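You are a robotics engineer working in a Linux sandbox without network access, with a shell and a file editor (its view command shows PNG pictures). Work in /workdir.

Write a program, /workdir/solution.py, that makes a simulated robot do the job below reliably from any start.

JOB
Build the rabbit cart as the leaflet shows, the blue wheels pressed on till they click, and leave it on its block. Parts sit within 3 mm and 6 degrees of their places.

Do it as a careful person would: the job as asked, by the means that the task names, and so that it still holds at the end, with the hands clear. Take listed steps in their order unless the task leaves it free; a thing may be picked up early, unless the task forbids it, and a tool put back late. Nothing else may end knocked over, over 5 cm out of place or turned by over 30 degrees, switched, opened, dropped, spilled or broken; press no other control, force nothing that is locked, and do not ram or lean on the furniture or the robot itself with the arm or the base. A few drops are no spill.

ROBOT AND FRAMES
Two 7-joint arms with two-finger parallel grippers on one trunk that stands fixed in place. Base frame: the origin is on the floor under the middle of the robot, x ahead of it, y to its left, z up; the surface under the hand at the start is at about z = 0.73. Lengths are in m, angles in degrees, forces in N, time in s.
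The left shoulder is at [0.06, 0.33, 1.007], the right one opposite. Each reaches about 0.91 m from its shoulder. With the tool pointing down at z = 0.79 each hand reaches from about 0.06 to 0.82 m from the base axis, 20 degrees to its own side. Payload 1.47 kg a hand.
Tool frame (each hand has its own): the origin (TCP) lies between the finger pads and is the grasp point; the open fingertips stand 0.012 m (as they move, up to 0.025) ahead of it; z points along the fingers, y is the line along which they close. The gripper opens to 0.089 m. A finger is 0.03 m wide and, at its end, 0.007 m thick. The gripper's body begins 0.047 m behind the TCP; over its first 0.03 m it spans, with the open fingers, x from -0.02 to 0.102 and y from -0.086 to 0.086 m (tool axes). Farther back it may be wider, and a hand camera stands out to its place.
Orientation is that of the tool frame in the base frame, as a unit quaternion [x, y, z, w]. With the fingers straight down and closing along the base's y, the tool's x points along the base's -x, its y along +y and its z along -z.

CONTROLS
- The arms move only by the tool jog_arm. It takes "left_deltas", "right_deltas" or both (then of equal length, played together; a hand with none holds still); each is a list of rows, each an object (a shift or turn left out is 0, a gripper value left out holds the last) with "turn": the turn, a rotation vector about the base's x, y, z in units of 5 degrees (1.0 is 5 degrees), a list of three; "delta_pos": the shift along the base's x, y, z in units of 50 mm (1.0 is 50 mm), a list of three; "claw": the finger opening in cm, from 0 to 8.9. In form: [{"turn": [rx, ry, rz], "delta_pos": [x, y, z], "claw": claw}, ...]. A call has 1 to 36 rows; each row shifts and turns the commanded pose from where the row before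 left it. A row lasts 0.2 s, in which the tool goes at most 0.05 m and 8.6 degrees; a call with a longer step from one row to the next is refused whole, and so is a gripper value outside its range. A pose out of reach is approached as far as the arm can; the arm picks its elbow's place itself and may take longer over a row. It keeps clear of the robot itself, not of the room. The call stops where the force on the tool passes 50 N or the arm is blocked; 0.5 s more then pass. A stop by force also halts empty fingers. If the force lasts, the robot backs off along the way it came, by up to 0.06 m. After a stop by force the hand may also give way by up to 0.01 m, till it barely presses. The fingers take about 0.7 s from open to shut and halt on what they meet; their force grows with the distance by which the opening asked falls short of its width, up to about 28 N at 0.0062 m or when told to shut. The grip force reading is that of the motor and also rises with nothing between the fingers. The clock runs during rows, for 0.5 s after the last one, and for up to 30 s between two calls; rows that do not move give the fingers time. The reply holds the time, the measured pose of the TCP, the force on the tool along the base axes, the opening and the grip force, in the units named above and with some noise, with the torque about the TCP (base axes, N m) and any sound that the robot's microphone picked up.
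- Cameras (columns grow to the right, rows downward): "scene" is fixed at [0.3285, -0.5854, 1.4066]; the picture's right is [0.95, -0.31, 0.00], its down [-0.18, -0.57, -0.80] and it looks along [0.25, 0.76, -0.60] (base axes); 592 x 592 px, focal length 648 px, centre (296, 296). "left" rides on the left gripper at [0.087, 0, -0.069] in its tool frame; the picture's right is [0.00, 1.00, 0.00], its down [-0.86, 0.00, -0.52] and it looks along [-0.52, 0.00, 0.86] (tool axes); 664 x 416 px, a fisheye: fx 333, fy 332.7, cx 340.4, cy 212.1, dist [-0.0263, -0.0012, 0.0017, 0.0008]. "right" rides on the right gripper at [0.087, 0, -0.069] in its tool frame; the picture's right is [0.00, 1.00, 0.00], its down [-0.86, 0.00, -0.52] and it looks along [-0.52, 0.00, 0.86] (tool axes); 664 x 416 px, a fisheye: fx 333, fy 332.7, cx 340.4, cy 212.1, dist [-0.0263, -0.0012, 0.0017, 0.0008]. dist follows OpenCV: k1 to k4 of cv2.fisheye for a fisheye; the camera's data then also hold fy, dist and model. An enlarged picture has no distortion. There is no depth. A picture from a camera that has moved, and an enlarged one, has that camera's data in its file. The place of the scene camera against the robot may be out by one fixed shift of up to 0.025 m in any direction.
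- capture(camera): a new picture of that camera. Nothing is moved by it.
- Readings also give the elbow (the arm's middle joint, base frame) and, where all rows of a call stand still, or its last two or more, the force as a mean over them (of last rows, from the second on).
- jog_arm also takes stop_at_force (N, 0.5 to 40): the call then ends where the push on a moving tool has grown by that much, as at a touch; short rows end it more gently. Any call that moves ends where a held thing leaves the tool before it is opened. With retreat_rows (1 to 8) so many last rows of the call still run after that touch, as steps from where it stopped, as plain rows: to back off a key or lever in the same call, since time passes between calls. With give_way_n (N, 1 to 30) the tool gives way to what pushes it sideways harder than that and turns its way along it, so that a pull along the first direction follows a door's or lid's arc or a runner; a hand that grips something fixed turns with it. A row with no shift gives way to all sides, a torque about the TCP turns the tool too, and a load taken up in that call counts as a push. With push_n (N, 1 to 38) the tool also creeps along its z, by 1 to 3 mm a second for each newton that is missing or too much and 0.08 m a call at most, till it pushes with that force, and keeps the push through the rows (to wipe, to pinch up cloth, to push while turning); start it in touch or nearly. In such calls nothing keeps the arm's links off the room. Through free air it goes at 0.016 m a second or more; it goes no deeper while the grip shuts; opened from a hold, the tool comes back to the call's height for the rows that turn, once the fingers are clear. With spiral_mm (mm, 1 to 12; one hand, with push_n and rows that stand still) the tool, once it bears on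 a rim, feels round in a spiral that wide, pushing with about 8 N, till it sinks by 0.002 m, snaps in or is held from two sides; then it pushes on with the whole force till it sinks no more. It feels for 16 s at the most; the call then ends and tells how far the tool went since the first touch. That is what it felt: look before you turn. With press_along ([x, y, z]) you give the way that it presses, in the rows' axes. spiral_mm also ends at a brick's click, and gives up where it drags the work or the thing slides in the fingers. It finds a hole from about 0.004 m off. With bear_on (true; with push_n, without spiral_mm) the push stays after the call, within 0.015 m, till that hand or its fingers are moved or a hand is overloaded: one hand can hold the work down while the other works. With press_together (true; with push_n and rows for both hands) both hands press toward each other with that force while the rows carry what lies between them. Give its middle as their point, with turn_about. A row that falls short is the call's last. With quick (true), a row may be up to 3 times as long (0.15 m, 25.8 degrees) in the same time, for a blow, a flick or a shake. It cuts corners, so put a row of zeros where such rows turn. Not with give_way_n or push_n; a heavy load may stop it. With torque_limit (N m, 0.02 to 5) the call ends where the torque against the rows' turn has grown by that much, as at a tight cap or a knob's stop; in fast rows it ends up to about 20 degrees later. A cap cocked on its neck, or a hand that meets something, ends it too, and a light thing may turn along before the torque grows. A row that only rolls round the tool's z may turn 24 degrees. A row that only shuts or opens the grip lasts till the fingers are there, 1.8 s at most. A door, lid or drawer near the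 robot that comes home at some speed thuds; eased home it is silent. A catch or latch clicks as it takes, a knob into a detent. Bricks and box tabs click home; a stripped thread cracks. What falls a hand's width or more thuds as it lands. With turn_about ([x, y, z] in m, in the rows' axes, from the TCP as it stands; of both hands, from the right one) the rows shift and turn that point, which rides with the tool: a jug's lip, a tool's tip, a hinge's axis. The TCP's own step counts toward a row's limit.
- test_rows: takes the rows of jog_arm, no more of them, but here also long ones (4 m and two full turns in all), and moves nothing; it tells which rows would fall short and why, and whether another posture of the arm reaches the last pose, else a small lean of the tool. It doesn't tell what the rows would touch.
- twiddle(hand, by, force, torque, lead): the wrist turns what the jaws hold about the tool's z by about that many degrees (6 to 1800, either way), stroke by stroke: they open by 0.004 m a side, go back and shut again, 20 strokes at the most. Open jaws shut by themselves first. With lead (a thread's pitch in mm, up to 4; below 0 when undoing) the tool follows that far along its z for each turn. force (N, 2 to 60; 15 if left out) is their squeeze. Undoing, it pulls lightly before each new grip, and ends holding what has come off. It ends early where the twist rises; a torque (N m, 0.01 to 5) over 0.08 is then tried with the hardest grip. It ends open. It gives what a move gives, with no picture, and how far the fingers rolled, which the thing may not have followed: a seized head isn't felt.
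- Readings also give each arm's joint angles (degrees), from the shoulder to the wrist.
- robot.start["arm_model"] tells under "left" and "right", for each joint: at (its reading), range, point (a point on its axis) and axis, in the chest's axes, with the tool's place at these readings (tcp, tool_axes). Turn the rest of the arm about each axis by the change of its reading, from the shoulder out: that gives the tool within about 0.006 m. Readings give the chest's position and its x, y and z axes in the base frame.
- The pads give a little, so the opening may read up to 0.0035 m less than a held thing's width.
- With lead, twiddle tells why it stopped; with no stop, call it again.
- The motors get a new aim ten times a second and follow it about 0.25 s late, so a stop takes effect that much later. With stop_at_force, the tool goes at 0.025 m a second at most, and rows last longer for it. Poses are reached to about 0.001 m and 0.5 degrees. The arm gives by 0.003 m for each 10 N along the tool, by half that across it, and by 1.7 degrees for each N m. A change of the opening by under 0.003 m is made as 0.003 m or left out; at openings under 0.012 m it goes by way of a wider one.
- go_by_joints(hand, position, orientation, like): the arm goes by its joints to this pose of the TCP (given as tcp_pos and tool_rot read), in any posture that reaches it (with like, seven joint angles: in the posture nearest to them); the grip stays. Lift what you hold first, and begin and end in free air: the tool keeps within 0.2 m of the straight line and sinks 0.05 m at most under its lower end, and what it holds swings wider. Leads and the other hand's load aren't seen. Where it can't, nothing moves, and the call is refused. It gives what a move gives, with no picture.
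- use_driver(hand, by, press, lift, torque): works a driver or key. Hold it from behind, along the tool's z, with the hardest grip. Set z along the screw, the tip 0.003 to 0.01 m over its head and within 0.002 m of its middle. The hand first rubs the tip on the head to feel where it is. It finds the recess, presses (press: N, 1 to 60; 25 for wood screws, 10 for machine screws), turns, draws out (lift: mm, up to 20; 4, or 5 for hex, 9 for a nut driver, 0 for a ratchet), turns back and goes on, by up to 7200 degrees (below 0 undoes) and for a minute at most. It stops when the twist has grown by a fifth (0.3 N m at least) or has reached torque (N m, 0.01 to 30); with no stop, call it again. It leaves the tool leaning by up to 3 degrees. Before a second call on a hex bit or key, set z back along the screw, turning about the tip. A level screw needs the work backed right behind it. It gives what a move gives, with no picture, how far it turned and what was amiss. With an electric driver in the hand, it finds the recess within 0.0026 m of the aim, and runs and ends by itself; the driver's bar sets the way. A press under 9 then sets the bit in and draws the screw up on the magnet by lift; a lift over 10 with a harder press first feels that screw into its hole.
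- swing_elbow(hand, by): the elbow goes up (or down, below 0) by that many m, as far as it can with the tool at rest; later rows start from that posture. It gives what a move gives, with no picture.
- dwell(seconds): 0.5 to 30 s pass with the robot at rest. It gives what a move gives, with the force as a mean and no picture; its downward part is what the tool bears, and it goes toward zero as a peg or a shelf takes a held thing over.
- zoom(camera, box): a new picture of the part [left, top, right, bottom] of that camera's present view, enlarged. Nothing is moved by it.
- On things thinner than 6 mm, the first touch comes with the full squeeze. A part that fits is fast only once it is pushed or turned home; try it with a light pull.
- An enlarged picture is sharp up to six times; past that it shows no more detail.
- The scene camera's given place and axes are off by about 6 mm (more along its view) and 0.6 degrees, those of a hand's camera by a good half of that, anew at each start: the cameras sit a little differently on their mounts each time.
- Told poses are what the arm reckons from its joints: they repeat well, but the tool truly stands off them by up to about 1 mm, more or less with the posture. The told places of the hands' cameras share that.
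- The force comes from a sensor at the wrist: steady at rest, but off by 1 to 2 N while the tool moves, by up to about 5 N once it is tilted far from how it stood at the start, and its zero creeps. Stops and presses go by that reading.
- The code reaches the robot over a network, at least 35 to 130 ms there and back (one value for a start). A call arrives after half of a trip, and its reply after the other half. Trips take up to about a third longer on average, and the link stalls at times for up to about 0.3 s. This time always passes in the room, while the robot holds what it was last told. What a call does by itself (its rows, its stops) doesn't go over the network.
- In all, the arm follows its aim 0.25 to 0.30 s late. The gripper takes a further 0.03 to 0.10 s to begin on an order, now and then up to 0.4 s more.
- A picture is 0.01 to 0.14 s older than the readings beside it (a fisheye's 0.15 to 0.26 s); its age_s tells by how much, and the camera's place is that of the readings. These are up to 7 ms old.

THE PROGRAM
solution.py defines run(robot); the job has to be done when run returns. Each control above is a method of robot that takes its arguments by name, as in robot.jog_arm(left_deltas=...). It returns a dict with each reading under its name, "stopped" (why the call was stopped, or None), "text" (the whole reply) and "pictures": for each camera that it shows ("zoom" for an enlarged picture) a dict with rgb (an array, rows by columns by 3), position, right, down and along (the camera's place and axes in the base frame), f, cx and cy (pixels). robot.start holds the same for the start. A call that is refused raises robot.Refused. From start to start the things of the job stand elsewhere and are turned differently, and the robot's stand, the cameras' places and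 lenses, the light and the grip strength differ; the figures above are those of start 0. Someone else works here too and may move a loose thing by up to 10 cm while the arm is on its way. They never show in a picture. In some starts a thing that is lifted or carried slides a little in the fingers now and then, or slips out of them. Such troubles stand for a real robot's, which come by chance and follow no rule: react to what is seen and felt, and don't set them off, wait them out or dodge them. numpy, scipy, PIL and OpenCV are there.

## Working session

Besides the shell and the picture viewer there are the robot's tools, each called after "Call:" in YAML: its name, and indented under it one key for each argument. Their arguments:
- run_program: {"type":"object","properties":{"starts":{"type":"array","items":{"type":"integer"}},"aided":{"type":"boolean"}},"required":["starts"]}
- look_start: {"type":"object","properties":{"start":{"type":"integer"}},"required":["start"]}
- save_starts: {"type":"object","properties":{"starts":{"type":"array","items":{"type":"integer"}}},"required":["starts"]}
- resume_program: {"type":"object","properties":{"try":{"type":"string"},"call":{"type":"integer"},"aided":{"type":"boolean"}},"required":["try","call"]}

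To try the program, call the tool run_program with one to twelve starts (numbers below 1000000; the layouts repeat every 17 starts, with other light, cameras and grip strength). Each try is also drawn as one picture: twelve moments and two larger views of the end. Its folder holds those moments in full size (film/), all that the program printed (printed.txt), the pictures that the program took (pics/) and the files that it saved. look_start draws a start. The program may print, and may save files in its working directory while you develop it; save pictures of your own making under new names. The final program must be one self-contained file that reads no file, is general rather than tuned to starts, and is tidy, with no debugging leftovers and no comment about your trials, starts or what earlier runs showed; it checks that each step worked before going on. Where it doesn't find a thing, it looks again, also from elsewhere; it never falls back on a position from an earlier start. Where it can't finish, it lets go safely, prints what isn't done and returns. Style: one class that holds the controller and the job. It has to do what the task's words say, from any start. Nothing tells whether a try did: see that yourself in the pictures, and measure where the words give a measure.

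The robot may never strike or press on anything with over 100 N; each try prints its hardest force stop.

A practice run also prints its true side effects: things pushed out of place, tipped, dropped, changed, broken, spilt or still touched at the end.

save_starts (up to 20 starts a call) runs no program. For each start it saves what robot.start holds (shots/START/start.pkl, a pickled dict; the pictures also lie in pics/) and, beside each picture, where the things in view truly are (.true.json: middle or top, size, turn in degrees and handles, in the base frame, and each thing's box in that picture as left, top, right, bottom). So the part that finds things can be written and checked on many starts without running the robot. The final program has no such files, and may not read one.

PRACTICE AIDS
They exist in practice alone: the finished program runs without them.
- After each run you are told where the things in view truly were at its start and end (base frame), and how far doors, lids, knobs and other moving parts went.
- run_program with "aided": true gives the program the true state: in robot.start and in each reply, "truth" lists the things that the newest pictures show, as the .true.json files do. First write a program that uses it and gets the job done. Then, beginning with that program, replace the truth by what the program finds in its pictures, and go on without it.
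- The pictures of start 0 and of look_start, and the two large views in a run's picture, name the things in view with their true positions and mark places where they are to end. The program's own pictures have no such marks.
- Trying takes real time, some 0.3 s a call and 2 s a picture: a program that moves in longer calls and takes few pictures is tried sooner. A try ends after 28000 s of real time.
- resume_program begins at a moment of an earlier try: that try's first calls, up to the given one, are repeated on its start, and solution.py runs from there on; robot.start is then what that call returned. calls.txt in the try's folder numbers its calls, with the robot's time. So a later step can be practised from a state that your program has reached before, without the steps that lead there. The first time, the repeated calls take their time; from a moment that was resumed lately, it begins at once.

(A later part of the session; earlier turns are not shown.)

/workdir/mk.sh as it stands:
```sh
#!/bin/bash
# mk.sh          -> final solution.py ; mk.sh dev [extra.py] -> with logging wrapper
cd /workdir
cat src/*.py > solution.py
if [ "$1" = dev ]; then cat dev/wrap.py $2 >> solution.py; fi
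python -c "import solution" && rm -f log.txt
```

Call:
run_program:
  starts: [212,213,214,215,216,217,218,219,220,221]

```text
start 212: the program ran to its end; ended at 483 s after 347 calls; force stops 0; side effects: none; picture: runs/062_start212/film.png
truly, at the start (base frame, m): red wheel axle middle [0.41, 0.155, 0.775], turned 90.0 degrees; wooden carrot middle [0.5, -0.29, 0.787], turned -90.0 degrees; red wheel axle middle [0.41, 0.01, 0.775], turned 90.0 degrees; wooden carrot middle [0.575, -0.29, 0.787], turned -90.0 degrees; rabbit driver middle [0.411, -0.245, 0.796], turned -90.0 degrees; blue wheel middle [0.41, -0.111, 0.775], turned -64.0 degrees; blue wheel middle [0.41, -0.176, 0.775], turned -64.0 degrees; cart body middle [0.56, -0.05, 0.798], turned -90.0 degrees; cart board middle [0.515, -0.05, 0.757], turned -90.0 degrees
truly, at the end (base frame, m): red wheel axle middle [0.516, -0.048, 0.78], turned -170.0 degrees; wooden carrot middle [0.599, -0.035, 0.833], turned -90.0 degrees; red wheel axle middle [0.605, -0.048, 0.78], turned -167.0 degrees; wooden carrot middle [0.598, -0.065, 0.833], turned -80.0 degrees; rabbit driver middle [0.531, -0.05, 0.846], turned -90.0 degrees; blue wheel middle [0.605, -0.094, 0.78], turned 0.0 degrees; blue wheel middle [0.516, -0.094, 0.78], turned 180.0 degrees; cart body middle [0.56, -0.05, 0.798], turned -90.0 degrees; cart board middle [0.515, -0.05, 0.757], turned -90.0 degrees
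The rabbit cart is built.

start 213: the program ran to its end; ended at 596 s after 414 calls; force stops 0; side effects: none; picture: runs/062_start213/film.png
truly, at the start (base frame, m): red wheel axle middle [0.41, 0.205, 0.775], turned 90.0 degrees; wooden carrot middle [0.5, -0.24, 0.787], turned -90.0 degrees; red wheel axle middle [0.41, 0.06, 0.775], turned 90.0 degrees; wooden carrot middle [0.575, -0.24, 0.787], turned -90.0 degrees; rabbit driver middle [0.411, -0.195, 0.796], turned -90.0 degrees; blue wheel middle [0.41, -0.061, 0.775], turned -64.0 degrees; blue wheel middle [0.41, -0.126, 0.775], turned -64.0 degrees; cart body middle [0.56, 0.0, 0.798], turned -90.0 degrees; cart board middle [0.515, 0.0, 0.757], turned -90.0 degrees
truly, at the end (base frame, m): red wheel axle middle [0.516, 0.001, 0.78], turned -173.0 degrees; wooden carrot middle [0.599, 0.016, 0.833], turned -100.0 degrees; red wheel axle middle [0.605, 0.002, 0.78], turned -175.0 degrees; wooden carrot middle [0.598, -0.014, 0.833], turned -90.0 degrees; rabbit driver middle [0.531, 0.0, 0.846], turned -90.0 degrees; blue wheel middle [0.606, -0.044, 0.78], turned 2.0 degrees; blue wheel middle [0.516, -0.045, 0.78], turned 4.0 degrees; cart body middle [0.56, 0.0, 0.798], turned -90.0 degrees; cart board middle [0.515, 0.0, 0.757], turned -90.0 degrees
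Mishap: the axle does not go in.
The rabbit cart is built.

start 214: the program ran to its end; ended at 478 s after 330 calls; force stops 0; side effects: none; picture: runs/062_start214/film.png
truly, at the start (base frame, m): red wheel axle middle [0.41, 0.105, 0.775], turned 90.0 degrees; wooden carrot middle [0.5, -0.34, 0.787], turned -90.0 degrees; red wheel axle middle [0.41, -0.04, 0.775], turned 90.0 degrees; wooden carrot middle [0.575, -0.34, 0.787], turned -90.0 degrees; rabbit driver middle [0.411, -0.295, 0.796], turned -90.0 degrees; blue wheel middle [0.41, -0.161, 0.775], turned -64.0 degrees; blue wheel middle [0.41, -0.226, 0.775], turned -64.0 degrees; cart body middle [0.56, -0.1, 0.798], turned -90.0 degrees; cart board middle [0.515, -0.1, 0.757], turned -90.0 degrees
truly, at the end (base frame, m): red wheel axle middle [0.515, -0.098, 0.78], turned -171.0 degrees; wooden carrot middle [0.599, -0.114, 0.833], turned -90.0 degrees; red wheel axle middle [0.606, -0.098, 0.78], turned -169.0 degrees; wooden carrot middle [0.598, -0.084, 0.833], turned -100.0 degrees; rabbit driver middle [0.531, -0.1, 0.846], turned -90.0 degrees; blue wheel middle [0.606, -0.144, 0.78], turned 1.0 degrees; blue wheel middle [0.515, -0.144, 0.78], turned -180.0 degrees; cart body middle [0.56, -0.1, 0.798], turned -90.0 degrees; cart board middle [0.515, -0.1, 0.757], turned -90.0 degrees; cart leaflet middle [0.839, 0.002, 0.863], turned -80.0 degrees
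The rabbit cart is built.

start 215: the program ran to its end; ended at 467 s after 335 calls; force stops 0; side effects: none; picture: runs/062_start215/film.png
truly, at the start (base frame, m): red wheel axle middle [0.41, 0.155, 0.775], turned 90.0 degrees; wooden carrot middle [0.5, -0.29, 0.787], turned -90.0 degrees; red wheel axle middle [0.41, 0.01, 0.775], turned 90.0 degrees; wooden carrot middle [0.575, -0.29, 0.787], turned -90.0 degrees; rabbit driver middle [0.411, -0.245, 0.796], turned -90.0 degrees; blue wheel middle [0.41, -0.111, 0.775], turned -64.0 degrees; blue wheel middle [0.41, -0.176, 0.775], turned -64.0 degrees; cart body middle [0.56, -0.05, 0.798], turned -90.0 degrees; cart board middle [0.515, -0.05, 0.757], turned -90.0 degrees
truly, at the end (base frame, m): red wheel axle middle [0.515, -0.048, 0.78], turned -169.0 degrees; wooden carrot middle [0.598, -0.065, 0.833], turned -90.0 degrees; red wheel axle middle [0.605, -0.049, 0.78], turned -171.0 degrees; wooden carrot middle [0.598, -0.035, 0.833], turned -90.0 degrees; rabbit driver middle [0.531, -0.049, 0.846], turned -91.0 degrees; blue wheel middle [0.605, -0.095, 0.78], turned 176.0 degrees; blue wheel middle [0.515, -0.094, 0.78], turned 179.0 degrees; cart body middle [0.56, -0.05, 0.798], turned -91.0 degrees; cart board middle [0.515, -0.05, 0.757], turned -90.0 degrees
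The rabbit cart is built.

start 216: the program ran to its end; ended at 497 s after 347 calls; force stops 0; side effects: none; picture: runs/062_start216/film.png
truly, at the start (base frame, m): red wheel axle middle [0.51, 0.255, 0.775], turned 90.0 degrees; wooden carrot middle [0.6, -0.19, 0.787], turned -90.0 degrees; red wheel axle middle [0.51, 0.11, 0.775], turned 90.0 degrees; wooden carrot middle [0.675, -0.19, 0.787], turned -90.0 degrees; rabbit driver middle [0.511, -0.145, 0.796], turned -90.0 degrees; blue wheel middle [0.51, -0.011, 0.775], turned -64.0 degrees; blue wheel middle [0.51, -0.076, 0.775], turned -64.0 degrees; cart body middle [0.66, 0.05, 0.798], turned -90.0 degrees; cart board middle [0.615, 0.05, 0.757], turned -90.0 degrees
truly, at the end (base frame, m): red wheel axle middle [0.615, 0.053, 0.78], turned -163.0 degrees; wooden carrot middle [0.698, 0.035, 0.833], turned -80.0 degrees; red wheel axle middle [0.705, 0.051, 0.78], turned -171.0 degrees; wooden carrot middle [0.698, 0.065, 0.833], turned -90.0 degrees; rabbit driver middle [0.631, 0.051, 0.846], turned -91.0 degrees; blue wheel middle [0.705, 0.005, 0.78], turned 0.0 degrees; blue wheel middle [0.615, 0.007, 0.78], turned 0.0 degrees; cart body middle [0.66, 0.05, 0.798], turned -90.0 degrees; cart board middle [0.615, 0.05, 0.757], turned -90.0 degrees; cart leaflet middle [0.926, 0.131, 0.863], turned -97.0 degrees
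The rabbit cart is built.

start 217: the program ran to its end; ended at 530 s after 367 calls; force stops 0; side effects: none; picture: runs/062_start217/film.png
truly, at the start (base frame, m): red wheel axle middle [0.46, 0.205, 0.775], turned 90.0 degrees; wooden carrot middle [0.55, -0.24, 0.787], turned -90.0 degrees; red wheel axle middle [0.46, 0.06, 0.775], turned 90.0 degrees; wooden carrot middle [0.625, -0.24, 0.787], turned -90.0 degrees; rabbit driver middle [0.461, -0.195, 0.796], turned -90.0 degrees; blue wheel middle [0.46, -0.061, 0.775], turned -64.0 degrees; blue wheel middle [0.46, -0.126, 0.775], turned -64.0 degrees; cart body middle [0.61, 0.0, 0.798], turned -90.0 degrees; cart board middle [0.565, 0.0, 0.757], turned -90.0 degrees
truly, at the end (base frame, m): red wheel axle middle [0.564, 0.001, 0.78], turned -179.0 degrees; wooden carrot middle [0.648, -0.015, 0.833], turned -90.0 degrees; red wheel axle middle [0.655, 0.001, 0.78], turned -172.0 degrees; wooden carrot middle [0.648, 0.015, 0.833], turned -90.0 degrees; rabbit driver middle [0.581, 0.001, 0.846], turned -90.0 degrees; blue wheel middle [0.654, -0.045, 0.78], turned 179.0 degrees; blue wheel middle [0.564, -0.045, 0.78], turned 0.0 degrees; cart body middle [0.61, 0.0, 0.798], turned -90.0 degrees; cart board middle [0.565, 0.0, 0.757], turned -90.0 degrees
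The rabbit cart is built.

start 218: the program ran to its end; ended at 486 s after 336 calls; force stops 0; side effects: none; picture: runs/062_start218/film.png
truly, at the start (base frame, m): red wheel axle middle [0.46, 0.155, 0.775], turned 90.0 degrees; wooden carrot middle [0.55, -0.29, 0.787], turned -90.0 degrees; red wheel axle middle [0.46, 0.01, 0.775], turned 90.0 degrees; wooden carrot middle [0.625, -0.29, 0.787], turned -90.0 degrees; rabbit driver middle [0.461, -0.245, 0.796], turned -90.0 degrees; blue wheel middle [0.46, -0.111, 0.775], turned -64.0 degrees; blue wheel middle [0.46, -0.176, 0.775], turned -64.0 degrees; cart body middle [0.61, -0.05, 0.798], turned -90.0 degrees; cart board middle [0.565, -0.05, 0.757], turned -90.0 degrees
truly, at the end (base frame, m): red wheel axle middle [0.566, -0.049, 0.78], turned -180.0 degrees; wooden carrot middle [0.648, -0.065, 0.833], turned -81.0 degrees; red wheel axle middle [0.655, -0.049, 0.78], turned 180.0 degrees; wooden carrot middle [0.648, -0.035, 0.833], turned -101.0 degrees; rabbit driver middle [0.581, -0.05, 0.846], turned -90.0 degrees; blue wheel middle [0.655, -0.095, 0.78], turned -180.0 degrees; blue wheel middle [0.566, -0.095, 0.78], turned 179.0 degrees; cart body middle [0.611, -0.05, 0.798], turned -90.0 degrees; cart board middle [0.565, -0.05, 0.757], turned -90.0 degrees
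The rabbit cart is built.

start 219: the program ran to its end; ended at 491 s after 326 calls; force stops 0; side effects: none; picture: runs/062_start219/film.png
truly, at the start (base frame, m): red wheel axle middle [0.41, 0.205, 0.775], turned 90.0 degrees; wooden carrot middle [0.5, -0.24, 0.787], turned -90.0 degrees; red wheel axle middle [0.41, 0.06, 0.775], turned 90.0 degrees; wooden carrot middle [0.575, -0.24, 0.787], turned -90.0 degrees; rabbit driver middle [0.411, -0.195, 0.796], turned -90.0 degrees; blue wheel middle [0.41, -0.061, 0.775], turned -64.0 degrees; blue wheel middle [0.41, -0.126, 0.775], turned -64.0 degrees; cart body middle [0.56, 0.0, 0.798], turned -90.0 degrees; cart board middle [0.515, 0.0, 0.757], turned -90.0 degrees
truly, at the end (base frame, m): red wheel axle middle [0.515, 0.003, 0.78], turned -163.0 degrees; wooden carrot middle [0.599, -0.015, 0.833], turned -90.0 degrees; red wheel axle middle [0.605, 0.003, 0.78], turned -162.0 degrees; wooden carrot middle [0.599, 0.015, 0.833], turned -91.0 degrees; rabbit driver middle [0.531, 0.0, 0.846], turned -90.0 degrees; blue wheel middle [0.605, -0.043, 0.78], turned 0.0 degrees; blue wheel middle [0.515, -0.043, 0.78], turned 0.0 degrees; cart body middle [0.561, 0.0, 0.798], turned -90.0 degrees; cart board middle [0.515, 0.0, 0.757], turned -90.0 degrees
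The rabbit cart is built.

start 220: the program ran to its end; ended at 470 s after 334 calls; force stops 0; side effects: none; picture: runs/062_start220/film.png
truly, at the start (base frame, m): red wheel axle middle [0.46, 0.255, 0.775], turned 90.0 degrees; wooden carrot middle [0.55, -0.19, 0.787], turned -90.0 degrees; red wheel axle middle [0.46, 0.11, 0.775], turned 90.0 degrees; wooden carrot middle [0.625, -0.19, 0.787], turned -90.0 degrees; rabbit driver middle [0.461, -0.145, 0.796], turned -90.0 degrees; blue wheel middle [0.46, -0.011, 0.775], turned -64.0 degrees; blue wheel middle [0.46, -0.076, 0.775], turned -64.0 degrees; cart body middle [0.61, 0.05, 0.798], turned -90.0 degrees; cart board middle [0.565, 0.05, 0.757], turned -90.0 degrees
truly, at the end (base frame, m): red wheel axle middle [0.565, 0.052, 0.78], turned -170.0 degrees; wooden carrot middle [0.649, 0.036, 0.833], turned -80.0 degrees; red wheel axle middle [0.655, 0.052, 0.78], turned -177.0 degrees; wooden carrot middle [0.648, 0.066, 0.833], turned -100.0 degrees; rabbit driver middle [0.581, 0.05, 0.846], turned -90.0 degrees; blue wheel middle [0.655, 0.006, 0.78], turned 178.0 degrees; blue wheel middle [0.566, 0.006, 0.78], turned 1.0 degrees; cart body middle [0.61, 0.05, 0.798], turned -90.0 degrees; cart board middle [0.565, 0.05, 0.757], turned -90.0 degrees
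The rabbit cart is built.

start 221: the program ran to its end; ended at 484 s after 338 calls; force stops 0; side effects: none; picture: runs/062_start221/film.png
truly, at the start (base frame, m): red wheel axle middle [0.51, 0.255, 0.775], turned 90.0 degrees; wooden carrot middle [0.6, -0.19, 0.787], turned -90.0 degrees; red wheel axle middle [0.51, 0.11, 0.775], turned 90.0 degrees; wooden carrot middle [0.675, -0.19, 0.787], turned -90.0 degrees; rabbit driver middle [0.511, -0.145, 0.796], turned -90.0 degrees; blue wheel middle [0.51, -0.011, 0.775], turned -64.0 degrees; blue wheel middle [0.51, -0.076, 0.775], turned -64.0 degrees
truly, at the end (base frame, m): red wheel axle middle [0.616, 0.052, 0.78], turned -176.0 degrees; wooden carrot middle [0.698, 0.035, 0.833], turned -80.0 degrees; red wheel axle middle [0.706, 0.052, 0.78], turned -173.0 degrees; wooden carrot middle [0.698, 0.066, 0.833], turned -90.0 degrees; rabbit driver middle [0.632, 0.051, 0.846], turned -90.0 degrees; blue wheel middle [0.706, 0.006, 0.78], turned 0.0 degrees; blue wheel middle [0.615, 0.006, 0.78], turned 0.0 degrees; cart body middle [0.661, 0.05, 0.798], turned -90.0 degrees; cart board middle [0.615, 0.05, 0.757], turned -90.0 degrees
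The rabbit cart is built.
```

```bash
cd /workdir; cat dev/health.py | head -40; head -c 1500 runs/062_start213/calls.txt; echo; grep -c -i -E "snap|click" runs/06[12]_start*/calls.txt; grep -i -c -E "thud|crack" runs/06[12]_start*/calls.txt | grep -v ':0'; ls runs/062_start213/pics | head -60 | tr '\n' ' '
```

```text
import sys,glob,re
for r in sorted(glob.glob('/workdir/runs/%s*'%sys.argv[1])):
    L=open(r+'/log.txt').read().split('\n'); cur=None; lu={}
    for l in L:
        m=re.search(r' insert the (.*?) [\[(]',l)
        if m: cur=m[1]; lu[cur]=lu.get(cur,0)
        if '=line_up' in l: lu[cur]+=1
    T='\n'.join(L)
    base={'axle':3,'wheel':1,'rabbit':1,'carrot':1}
    extra={k:v-base[k.split()[-1]] for k,v in lu.items() if v!=base[k.split()[-1]]}
    print(r[-3:],'extra',extra,'press',re.findall(r'=press (\w)',T),'spiral',T.count('feel_for_slot'),'unloc',T.count('UNLOC'),'near',len(re.findall(r'search \w+ near',T)),'stops',len(re.findall('stopped:',T)),'unreach',T.count('unreachable'),'body',re.findall(r'\n +body \[(.*?)\]',T)[-1])
1 2.7 s go_by_joints
2 4.4 s jog_arm
3 7.5 s go_by_joints
4 9.1 s jog_arm
5 9.2 s zoom
6 9.6 s zoom
7 11.7 s jog_arm
8 12.9 s go_by_joints
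9 14.1 s jog_arm
10 16.6 s jog_arm
11 16.7 s zoom
12 17.3 s zoom
13 20.4 s jog_arm
14 21.3 s go_by_joints
15 22.8 s jog_arm
16 24.3 s jog_arm
17 26.7 s jog_arm
18 26.9 s zoom
19 27.3 s zoom
20 30.6 s jog_arm
21 31.5 s go_by_joints
22 33.0 s jog_arm
23 34.2 s jog_arm
24 34.4 s zoom
25 36.8 s jog_arm
26 37.0 s zoom
27 39.6 s jog_arm
28 40.5 s go_by_joints
29 41.8 s jog_arm
30 41.9 s zoom
31 44.5 s jog_arm
32 44.6 s zoom
33 47.1 s jog_arm
34 48.0 s go_by_joints
35 78.2 s test_rows
36 78.4 s test_rows
37 78.6 s test_rows
38 78.8 s test_rows
39 79.1 s test_rows
40 79.3 s test_rows
41 80.8 s jog_arm
42 83.7 s jog_arm
43 83.8 s zoom
44 85.4 s jog_arm
45 88.5 s jog_arm
46 90.5 s jog_arm
47 92.4 s jog_arm
48 95.7 s jog_arm
49 99.5 s jog_arm
50 99.6 s zoom
51 102.0 s jog_arm
52 102.2 s zoom
53 103.9 s jog_arm
54 105.1 s jog_arm
55 105.2 s zoom
56 107.2 s jog_arm
57 107.4 s zoom
58 111.8 s jog_arm
59 112.0 s zoom
60 113.7 s jog_arm
61 113.8 s zoom
62 116.3 s jog_arm
63 116.4 s zoom
64 118.1 s jog_arm
65 120.3 s jog_arm
66 120.5 s zoom
67 121.1 s test_rows
68 121.3 s test_rows
69 121.5 s test_rows
70 122.6 s jog_arm
71 126.0 s jog_arm
72 127.6 s jog_arm
73 127.7 s zoom
74 129.4 s jog_arm
75 132.4 s jog_arm
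76 134.3 s jog_arm
77 136.2 s jog_arm
78 138.8 s jog_arm
79 140.3 s jog_arm
80 140.4 s zoom
81 142.9 s jog_arm
82 144.2 s jog_arm
83 144.3 s zoom
8
runs/061_start202/calls.txt:0
runs/061_start203/calls.txt:0
runs/061_start204/calls.txt:0
runs/061_start205/calls.txt:0
runs/061_start206/calls.txt:0
runs/061_start207/calls.txt:0
runs/061_start208/calls.txt:0
runs/061_start209/calls.txt:0
runs/061_start210/calls.txt:0
runs/061_start211/calls.txt:0
runs/062_start212/calls.txt:0
runs/062_start213/calls.txt:0
runs/062_start214/calls.txt:0
runs/062_start215/calls.txt:0
runs/062_start216/calls.txt:0
runs/062_start217/calls.txt:0
runs/062_start218/calls.txt:0
runs/062_start219/calls.txt:0
runs/062_start220/calls.txt:0
runs/062_start221/calls.txt:0
000_left.json 000_left.png 000_right.json 000_right.png 000_scene.json 000_scene.png 006_zoom.json 006_zoom.png 007_zoom.json 007_zoom.png 013_zoom.json 013_zoom.png 014_zoom.json 014_zoom.png 022_zoom.json 022_zoom.png 023_zoom.json 023_zoom.png 029_zoom.json 029_zoom.png 031_zoom.json 031_zoom.png 036_zoom.json 036_zoom.png 038_zoom.json 038_zoom.png 052_zoom.json 052_zoom.png 061_zoom.json 061_zoom.png 064_zoom.json 064_zoom.png 067_zoom.json 067_zoom.png 069_zoom.json 069_zoom.png 072_zoom.json 072_zoom.png 074_zoom.json 074_zoom.png 076_zoom.json 076_zoom.png 080_zoom.json 080_zoom.png 088_zoom.json 088_zoom.png 096_zoom.json 096_zoom.png 100_zoom.json 100_zoom.png 102_zoom.json 102_zoom.png 104_zoom.json 104_zoom.png 106_zoom.json 106_zoom.png 109_zoom.json 109_zoom.png 111_zoom.json 111_zoom.png 
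```

View /workdir/runs/062_start213/film.png

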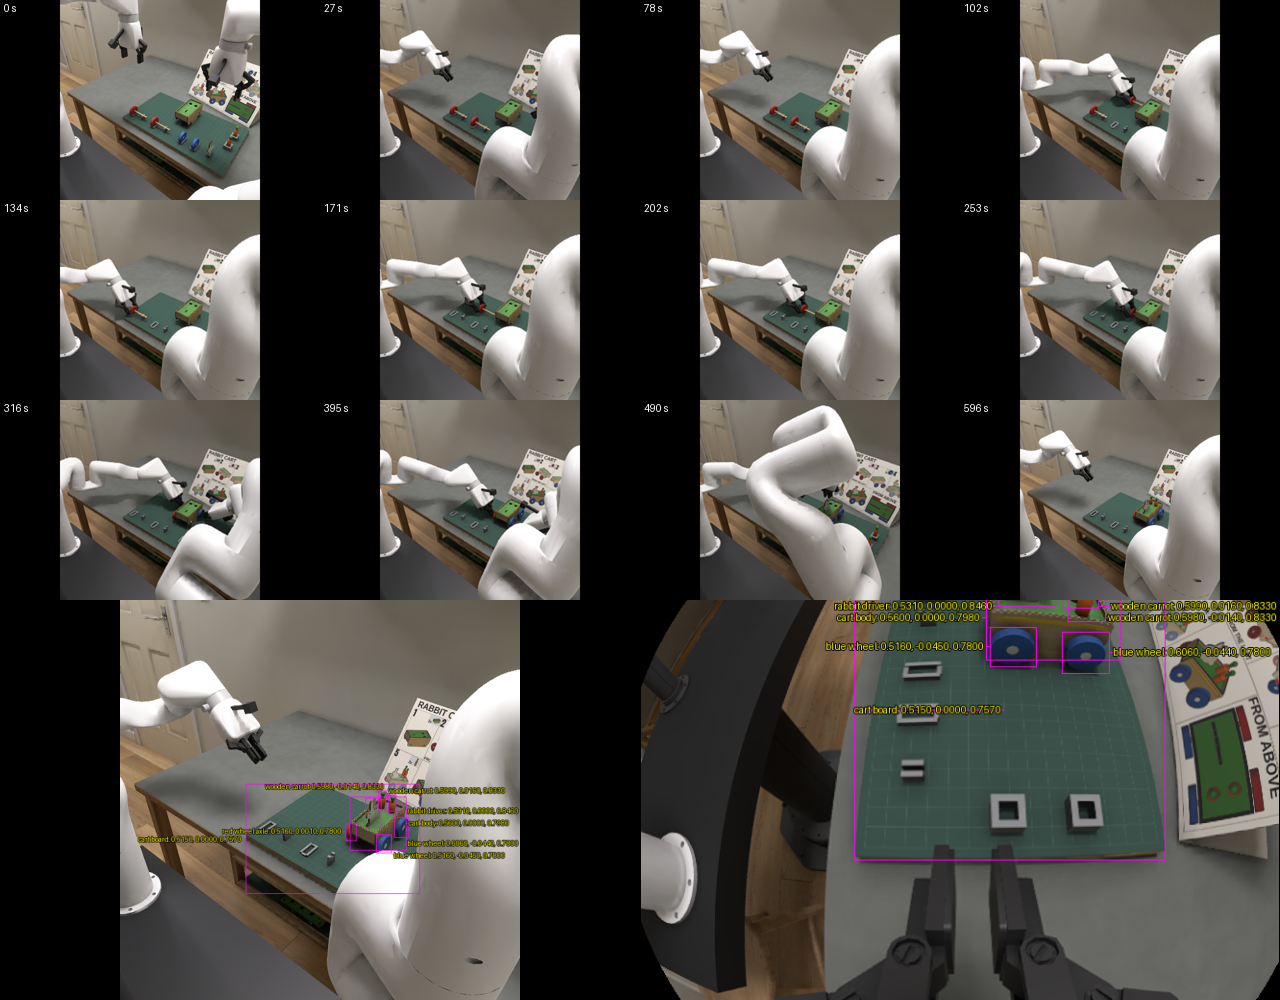

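```bash
cd /workdir; sed -n 83,175p runs/062_start213/calls.txt | tr '\n' ';'; echo; python - <<'E'
import glob,cv2,numpy as np
fs=sorted(glob.glob('runs/062_start213/pics/*_zoom.png'))
fs=[f for f in fs if 96<=int(f.split('/')[-1][:3])<=200]
print([f.split('/')[-1][:3] for f in fs])
sel=fs[:6]+fs[6::3][:10]
ims=[]
for f in sel:
    im=cv2.resize(cv2.imread(f),(400,400)); cv2.putText(im,f.split('/')[-1][:3],(5,25),0,0.8,(255,255,255),2); ims.append(im)
while len(ims)%4: ims.append(np.zeros_like(ims[0]))
cv2.imwrite('/tmp/m213.png',np.vstack([np.hstack(ims[i:i+4]) for i in range(0,len(ims),4)]))
E
cat dev/wrap.py | head -120
```

```text
83 144.3 s zoom;84 146.3 s jog_arm;85 146.4 s zoom;86 148.4 s jog_arm;87 148.5 s zoom;88 150.3 s jog_arm;89 150.4 s zoom;90 152.4 s jog_arm;91 152.5 s zoom;92 154.4 s jog_arm;93 154.6 s zoom;94 156.4 s jog_arm;95 157.7 s jog_arm;96 157.8 s zoom;97 159.6 s jog_arm;98 159.7 s zoom;99 161.6 s jog_arm;100 161.7 s zoom;101 163.4 s jog_arm;102 163.5 s zoom;103 165.5 s jog_arm;104 165.6 s zoom;105 167.6 s jog_arm;106 167.7 s zoom;107 169.3 s jog_arm;108 170.6 s jog_arm;109 170.7 s zoom;110 172.5 s jog_arm;111 172.6 s zoom;112 174.6 s jog_arm;113 174.7 s zoom;114 176.7 s jog_arm;115 176.8 s zoom;116 178.5 s jog_arm;117 178.6 s zoom;118 180.9 s jog_arm;119 181.0 s zoom;120 184.4 s jog_arm;121 184.5 s zoom;122 187.8 s jog_arm;123 188.0 s zoom;124 190.0 s jog_arm;125 191.3 s jog_arm;126 191.4 s zoom;127 193.2 s jog_arm;128 193.3 s zoom;129 197.5 s jog_arm;130 197.7 s zoom;131 201.9 s jog_arm;132 203.6 s jog_arm;133 205.6 s jog_arm;134 208.6 s jog_arm;135 209.5 s go_by_joints;136 210.9 s jog_arm;137 212.2 s jog_arm;138 212.3 s zoom;139 214.8 s jog_arm;140 214.9 s zoom;141 217.6 s jog_arm;142 218.5 s go_by_joints;143 219.8 s jog_arm;144 219.9 s zoom;145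 222.6 s jog_arm;146 222.7 s zoom;147 225.4 s jog_arm;148 226.4 s go_by_joints;149 228.0 s test_rows;150 228.2 s test_rows;151 228.4 s test_rows;152 229.8 s jog_arm;153 232.8 s jog_arm;154 232.9 s zoom;155 234.7 s jog_arm;156 237.8 s jog_arm;157 240.0 s jog_arm;158 240.1 s zoom;159 241.9 s jog_arm;160 242.1 s zoom;161 243.8 s jog_arm;162 243.9 s zoom;163 248.5 s jog_arm;164 248.6 s zoom;165 250.4 s jog_arm;166 251.7 s jog_arm;167 253.0 s jog_arm;168 253.1 s zoom;169 255.7 s jog_arm;170 255.8 s zoom;171 257.5 s jog_arm;172 259.7 s jog_arm;173 259.9 s zoom;174 261.1 s test_rows;175 261.2 s test_rows;
['096', '100', '102', '104', '106', '109', '111', '114', '116', '119', '121', '123', '125', '129', '131', '133', '135', '137', '140', '142', '144', '148', '150', '152', '161', '164', '168', '170', '179', '184', '186', '188', '190', '195', '197', '200']


# ================= development wrapper (not part of the final program)
import pickle, time, traceback, copy
np.set_printoptions(precision=1, suppress=True, linewidth=220)
LOG = open('log.txt', 'w'); DEPTH = [0]; B = [None]; VIEWS = []
def L(*a): print('%6.1f' % B[0].state['clock'] + ' ' * DEPTH[0], *a, file=LOG, flush=True)
def short(a):
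    if isinstance(a, Record): return getattr(a, 'name', None) or getattr(a, 'kind', None) or ('plan %s %s cost %.1f' % (a.part.kind, a.grasp.key, a.cost) + ' pad %s tool %s %s -> %s' % (inverse(a.grasp.pose)[:3, 3] * 1000, a.tool[:3, 3] * 1000, hl(a.tool), hl(a.last)) if hasattr(a, 'grasp') else 'rec')
    if isinstance(a, np.ndarray) and a.shape == (4, 4): return '%s%s' % (a[:3, 3] * 1000, hl(a))
    if isinstance(a, np.ndarray): return str(a * 1000) if a.ndim == 1 else 'M'
    if isinstance(a, list) and a and isinstance(a[0], Record): return '%dviews' % len(a)
    if isinstance(a, float): return '%.3g' % a
    if isinstance(a, dict): return 'dict'
    return str(a)
def hl(p):
    l, h = heading_of(p, 0); return '(h%.0f l%.0f,%.0f)' % (h, *np.degrees(l[:2]))
def trace(name, after=None, enter=True):
    f = getattr(CartBuilder, name)
    def g(self, *a, **k):
        if enter: L(name, *map(short, a))
        DEPTH[0] += 1; t0 = time.process_time()
        try: r = f(self, *a, **k)
        except RuntimeError as e: L('!!', name, e); raise
        finally: DEPTH[0] -= 1
        if after: L('=' + name, *after(self, r, *a), '%.1fs' % (time.process_time() - t0))
        return r
    setattr(CartBuilder, name, g)
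def ps(p): return '%s %s z%s x%s' % (p.kind, p.pose[:3, 3] * 1000, np.degrees(p.pose[:3, 2]), np.degrees(p.pose[:3, 0]) if p.kind not in ROUND else '')
def err(s, h, g): return 'e', (s.tool(h) - g)[:3, 3] * 1000, turn_between(g, s.tool(h)), 'F', s.force(h), 'STOP' if s.state['stopped'] else ''
for n in 'set_up feel_for_slot fit_part mount_wheel choose pick lift insert let_go set_down put_aside touch_cap park make_safe'.split(): trace(n)
trace('travel', lambda s, r, h, g: (h, short(g), *err(s, h, g)), False)
trace('feel', lambda s, r, h, g, *a: (r, *err(s, h, g)), False)
trace('settle', lambda s, r, h, g, *a: err(s, h, g), False)
trace("claw", lambda s, r, h, *w: (h, w[-1], s.width(h)), False)
for n in ('direct_plan', 'detour_plan'): trace(n, lambda s, r, *a: (r and r.hand, short(r), 'goal', r and ps(thing(r.part.kind, r.goal))), False)
_wo = way_out
def way_out(*a):
    r = _wo(*a)
    if r.any(): L('WAYOUT', r * 1000)
    return r
trace('find_board', lambda s, r, h: (h, r, inverse(s.to_board[h])[:3, 3] * 1000, turn_between(s.to_board[h], np.eye(4))[2].round(2)), False)
trace('calibrate', lambda s, r, h: (h, inverse(s.to_board[h])[:3, 3] * 1000, turn_between(s.to_board[h], np.eye(4))[2].round(2), 'mount', (s.mount[h] @ s.lens[h].camera - s.lens[h].camera)[:3, 3] * 1000), False)
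trace('survey', lambda s, r: ['\n        ' + ps(p) for p in s.parts], False)
trace('line_up', lambda s, r, pl, *a: (a[1], {k: round(float(v), 2) for k, v in vars(offset_from(s.held.part, s.target(pl))).items()}), False)
trace('watch_entry', lambda s, r, pl, h: ({k: round(float(v), 2) for k, v in vars(offset_from(s.held.part, s.target(pl))).items()}, 'grip', s.held.grip[:3, 3] * 1000, np.degrees(s.held.grip[:3, 2]), ps(s.body)), False)
trace('press', lambda s, r, *a: (r,))
trace('check_hold', lambda s, r: (s.held.width,))
_fit = fit_thing; INS = [0]
def fit_thing(item, views, others, reach, *a):
    r = _fit(item, views, others, reach, *a)
    if not INS[0]: L('fit', getattr(item, 'kind', 'fingers'), 'agree %.2f/%d' % r[1:], 'd', (r[0] - item.pose)[:3, 3] * 1000, turn_between(item.pose, r[0]))
    return r
_search = search
def search(kind, views, known, near=None):
    INS[0] = 1; t0 = time.process_time(); r = _search(kind, views, known, near); INS[0] = 0
    L('search', kind, 'near' if near is not None else '', None if r is None else ps(thing(kind, r)), '%.1fs' % (time.process_time() - t0)); return r
_look = CartBuilder.look
def look(self, hand, *a):
    t = self.to_board[hand]; v = _look(self, hand, *a)
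    L('look#%d' % len(VIEWS), hand, 'f%d' % v.f, 'located' if v.located else 'UNLOCATED', (self.to_board[hand] - t)[:3, 3] * 1000)
    VIEWS.append(dict(jpg=cv2.imencode('.png', v.raw)[1], f=v.f, middle=v.middle, camera=v.camera, cast=v.cast, hands=[(self.width(h), self.tool(h)) for h in HANDS], things=[(t.kind, t.pose) for t in self.things()], hand=hand))
    return v
CartBuilder.look = look
_mv = make_view
def make_view(picture, *a):
    v = _mv(picture, *a); v.raw = picture['rgb']; return v
_call = CartBuilder.call; NCALL = [0]
LIMIT = [2400]; T0 = time.time()
def call(self, control, **k):
    if time.time() - T0 > LIMIT[0]: raise TimeoutError('dev limit')
    r = _call(self, control, **k)
    if r.get('heard'): L('HEARD', r['heard'])
    if r['stopped']: L('stopped:', r['stopped'][:90])
    if 'left_deltas' in k and 'right_deltas' in k: L('both', *[x for h in HANDS for x in (self.tool(h)[:3, 3] * 1000, self.force(h))])
    return r
CartBuilder.call = call
_reaches = CartBuilder.reaches
def reaches(self, hand, pose):
    if time.time() - T0 > LIMIT[0]: raise TimeoutError('dev limit')
    f = self.robot.test_rows; got = []
    self.robot = Record(test_rows=lambda **k: (got.append(f(**k)), got[-1])[1], real=self.robot)
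    try: r = _reaches(self, hand, pose)
    finally: self.robot = self.robot.real
    if not r: L('unreachable', short(pose))
    return r
CartBuilder.reaches = reaches
_init = CartBuilder.__init__
def init(self, robot): _init(self, robot); B[0] = self
CartBuilder.__init__ = init
STATES = []
def snap(name):
    f = getattr(CartBuilder, name)
    def g(self, *a):
        d = {k: v for k, v in vars(self).items() if k not in ('robot', 'state', 'fixtures', 'parts', 'body', 'held')}
        d.update(fixtures=[(t.kind, t.pose) for t in self.fixtures], parts=[(t.kind, t.pose) for t in self.parts], state={k: v for k, v in self.state.items() if k not in ('pictures', 'truth')})
        STATES.append((name, self.state['clock'], copy.deepcopy(d))); pickle.dump(STATES, open('states.pkl', 'wb'))
        return f(self, *a)
    setattr(CartBuilder, name, g)
for n in ('survey', 'fit_part', 'mount_wheel'): snap(n)
def restore(run_name, clock):
    d = min(pickle.load(open('/workdir/runs/%s/states.pkl' % run_name, 'rb')), key=lambda s: abs(s[1] - clock))[2]
    def init(self, robot):
        self.failed_picks = []; vars(self).update(d); self.robot = robot; self.held = None; B[0] = self; self.state.update(robot.start)
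        self.fixtures = [thing(*t) for t in d['fixtures']]; self.parts = [thing(*t) for t in d['parts']]; self.body = (self.of_kind('body') + [None])[0]
    CartBuilder.__init__ = init; CartBuilder.set_up = lambda self: None
ATTEMPTS = 6
_run = run
def run(robot):
    try: _run(robot)
    except Exception: traceback.print_exc(file=LOG); print(traceback.format_exc()[-600:])
    finally: pickle.dump(VIEWS, open('views.pkl', 'wb')); LOG.close(); print('clock', B[0].state['clock'], 'cpu %.0f' % time.process_time(), 'wall %.0f' % (time.time() - T0), 'looks', len(VIEWS), 'MB', __import__('resource').getrusage(0).ru_maxrss // 1024)
```

View /tmp/m213.png

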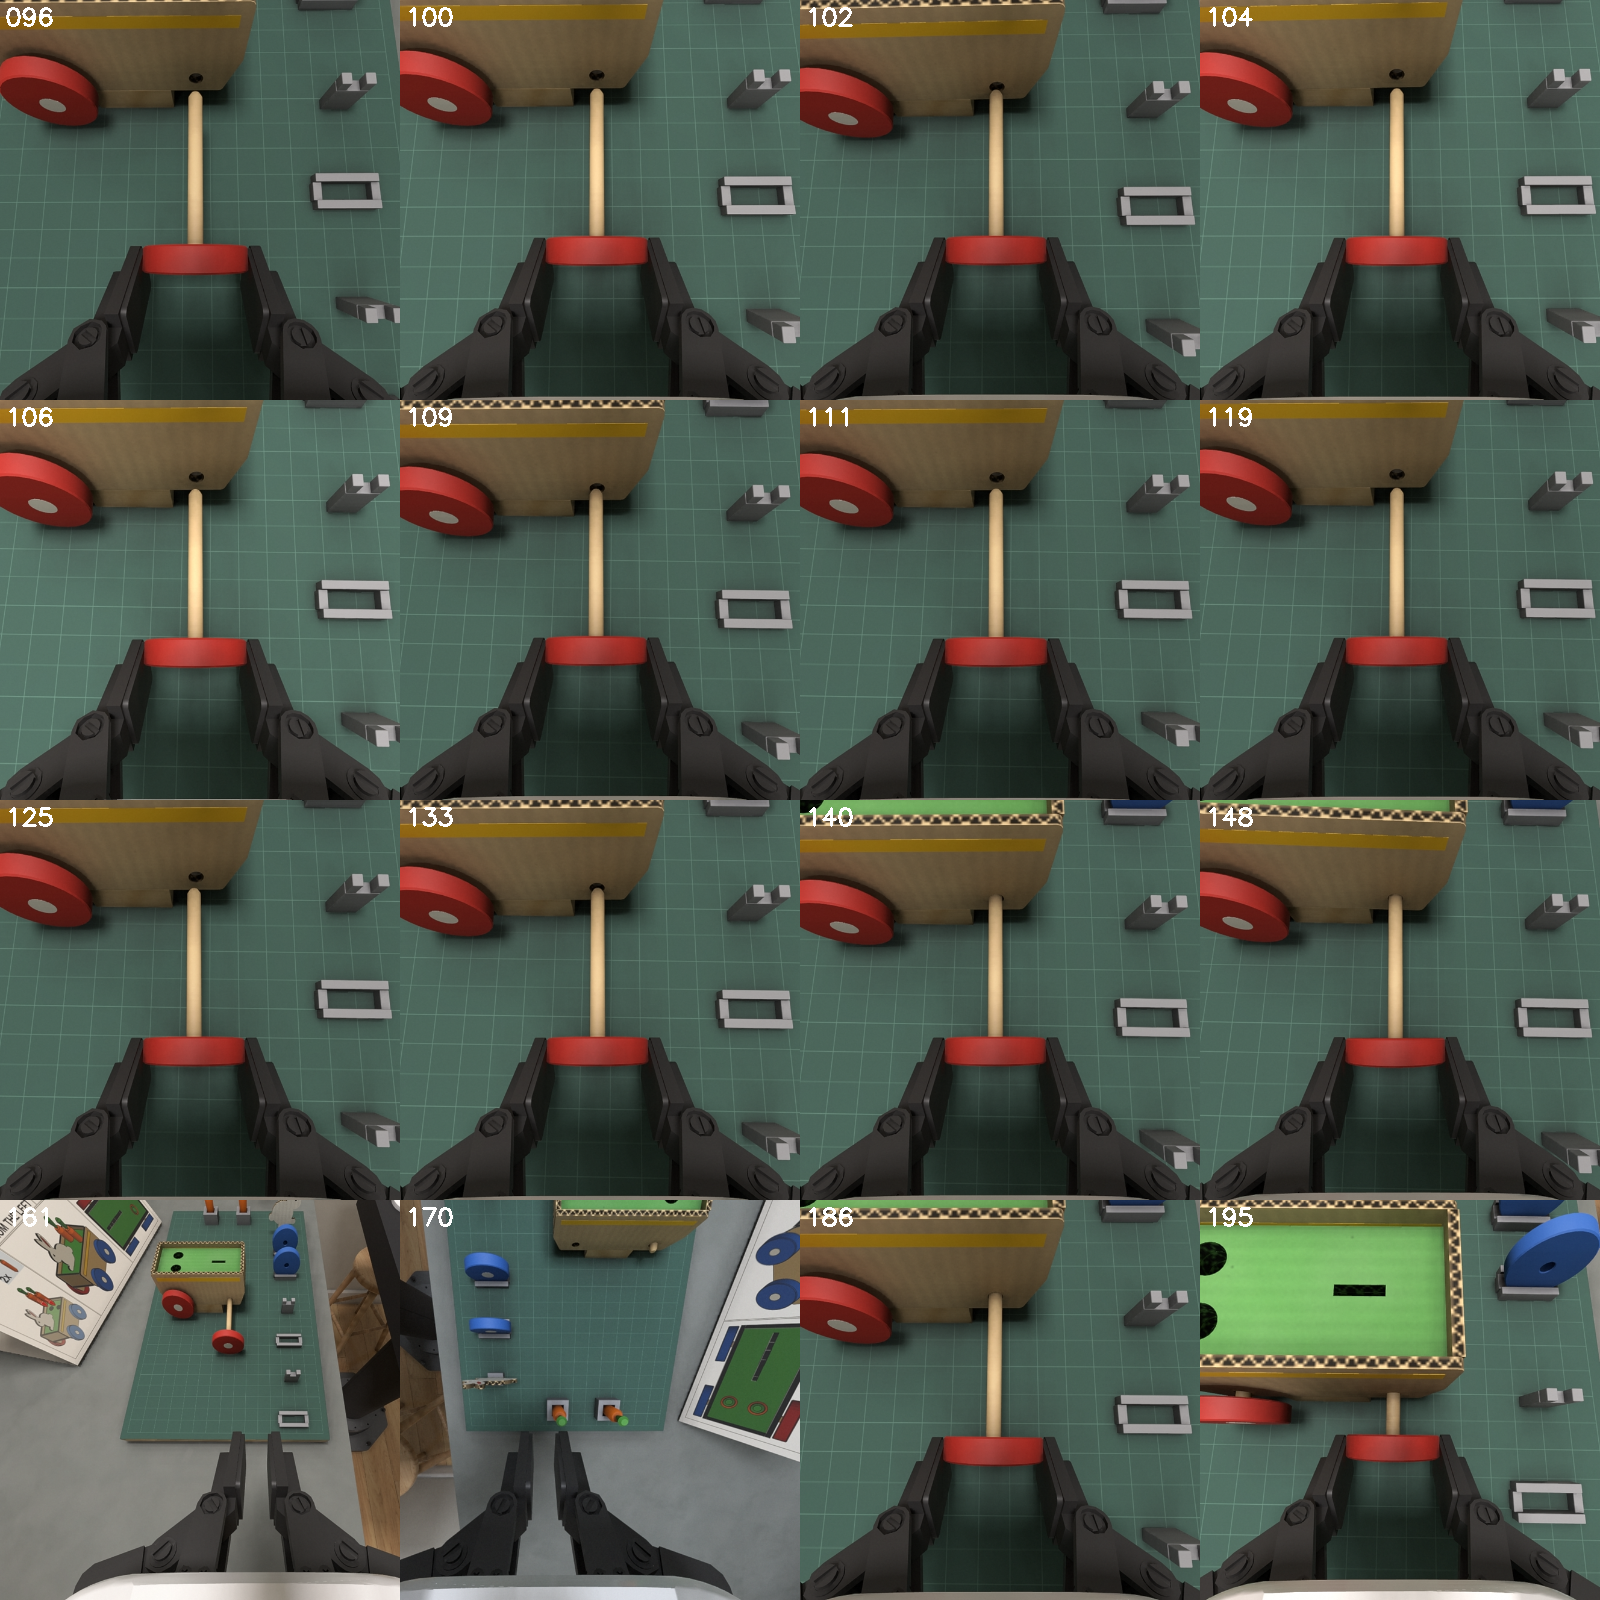

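```bash
cd /workdir; ./mk.sh dev; tail -3 solution.py | cut -c1-100
```

```text
    try: _run(robot)
    except Exception: traceback.print_exc(file=LOG); print(traceback.format_exc()[-600:])
    finally: pickle.dump(VIEWS, open('views.pkl', 'wb')); LOG.close(); print('clock', B[0].state['cl
```

Call:
run_program:
  starts: [213]

```text
start 213: the program ran to its end; ended at 502 s after 340 calls; force stops 0; side effects: none; picture: runs/063_start213/film.png
truly, at the start (base frame, m): red wheel axle middle [0.41, 0.205, 0.775], turned 90.0 degrees; wooden carrot middle [0.5, -0.24, 0.787], turned -90.0 degrees; red wheel axle middle [0.41, 0.06, 0.775], turned 90.0 degrees; wooden carrot middle [0.575, -0.24, 0.787], turned -90.0 degrees; rabbit driver middle [0.411, -0.195, 0.796], turned -90.0 degrees; blue wheel middle [0.41, -0.061, 0.775], turned -64.0 degrees; blue wheel middle [0.41, -0.126, 0.775], turned -64.0 degrees; cart body middle [0.56, 0.0, 0.798], turned -90.0 degrees; cart board middle [0.515, 0.0, 0.757], turned -90.0 degrees
truly, at the end (base frame, m): red wheel axle middle [0.514, 0.001, 0.78], turned -178.0 degrees; wooden carrot middle [0.598, -0.015, 0.833], turned -81.0 degrees; red wheel axle middle [0.605, 0.001, 0.78], turned 179.0 degrees; wooden carrot middle [0.598, 0.015, 0.833], turned -90.0 degrees; rabbit driver middle [0.53, 0.0, 0.846], turned -91.0 degrees; blue wheel middle [0.605, -0.045, 0.78], turned 180.0 degrees; blue wheel middle [0.514, -0.045, 0.78], turned 0.0 degrees; cart body middle [0.56, 0.0, 0.798], turned -90.0 degrees; cart board middle [0.515, 0.0, 0.757], turned -90.0 degrees
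The rabbit cart is built.
clock 501.6 cpu 80 wall 873 looks 83 MB 305
```

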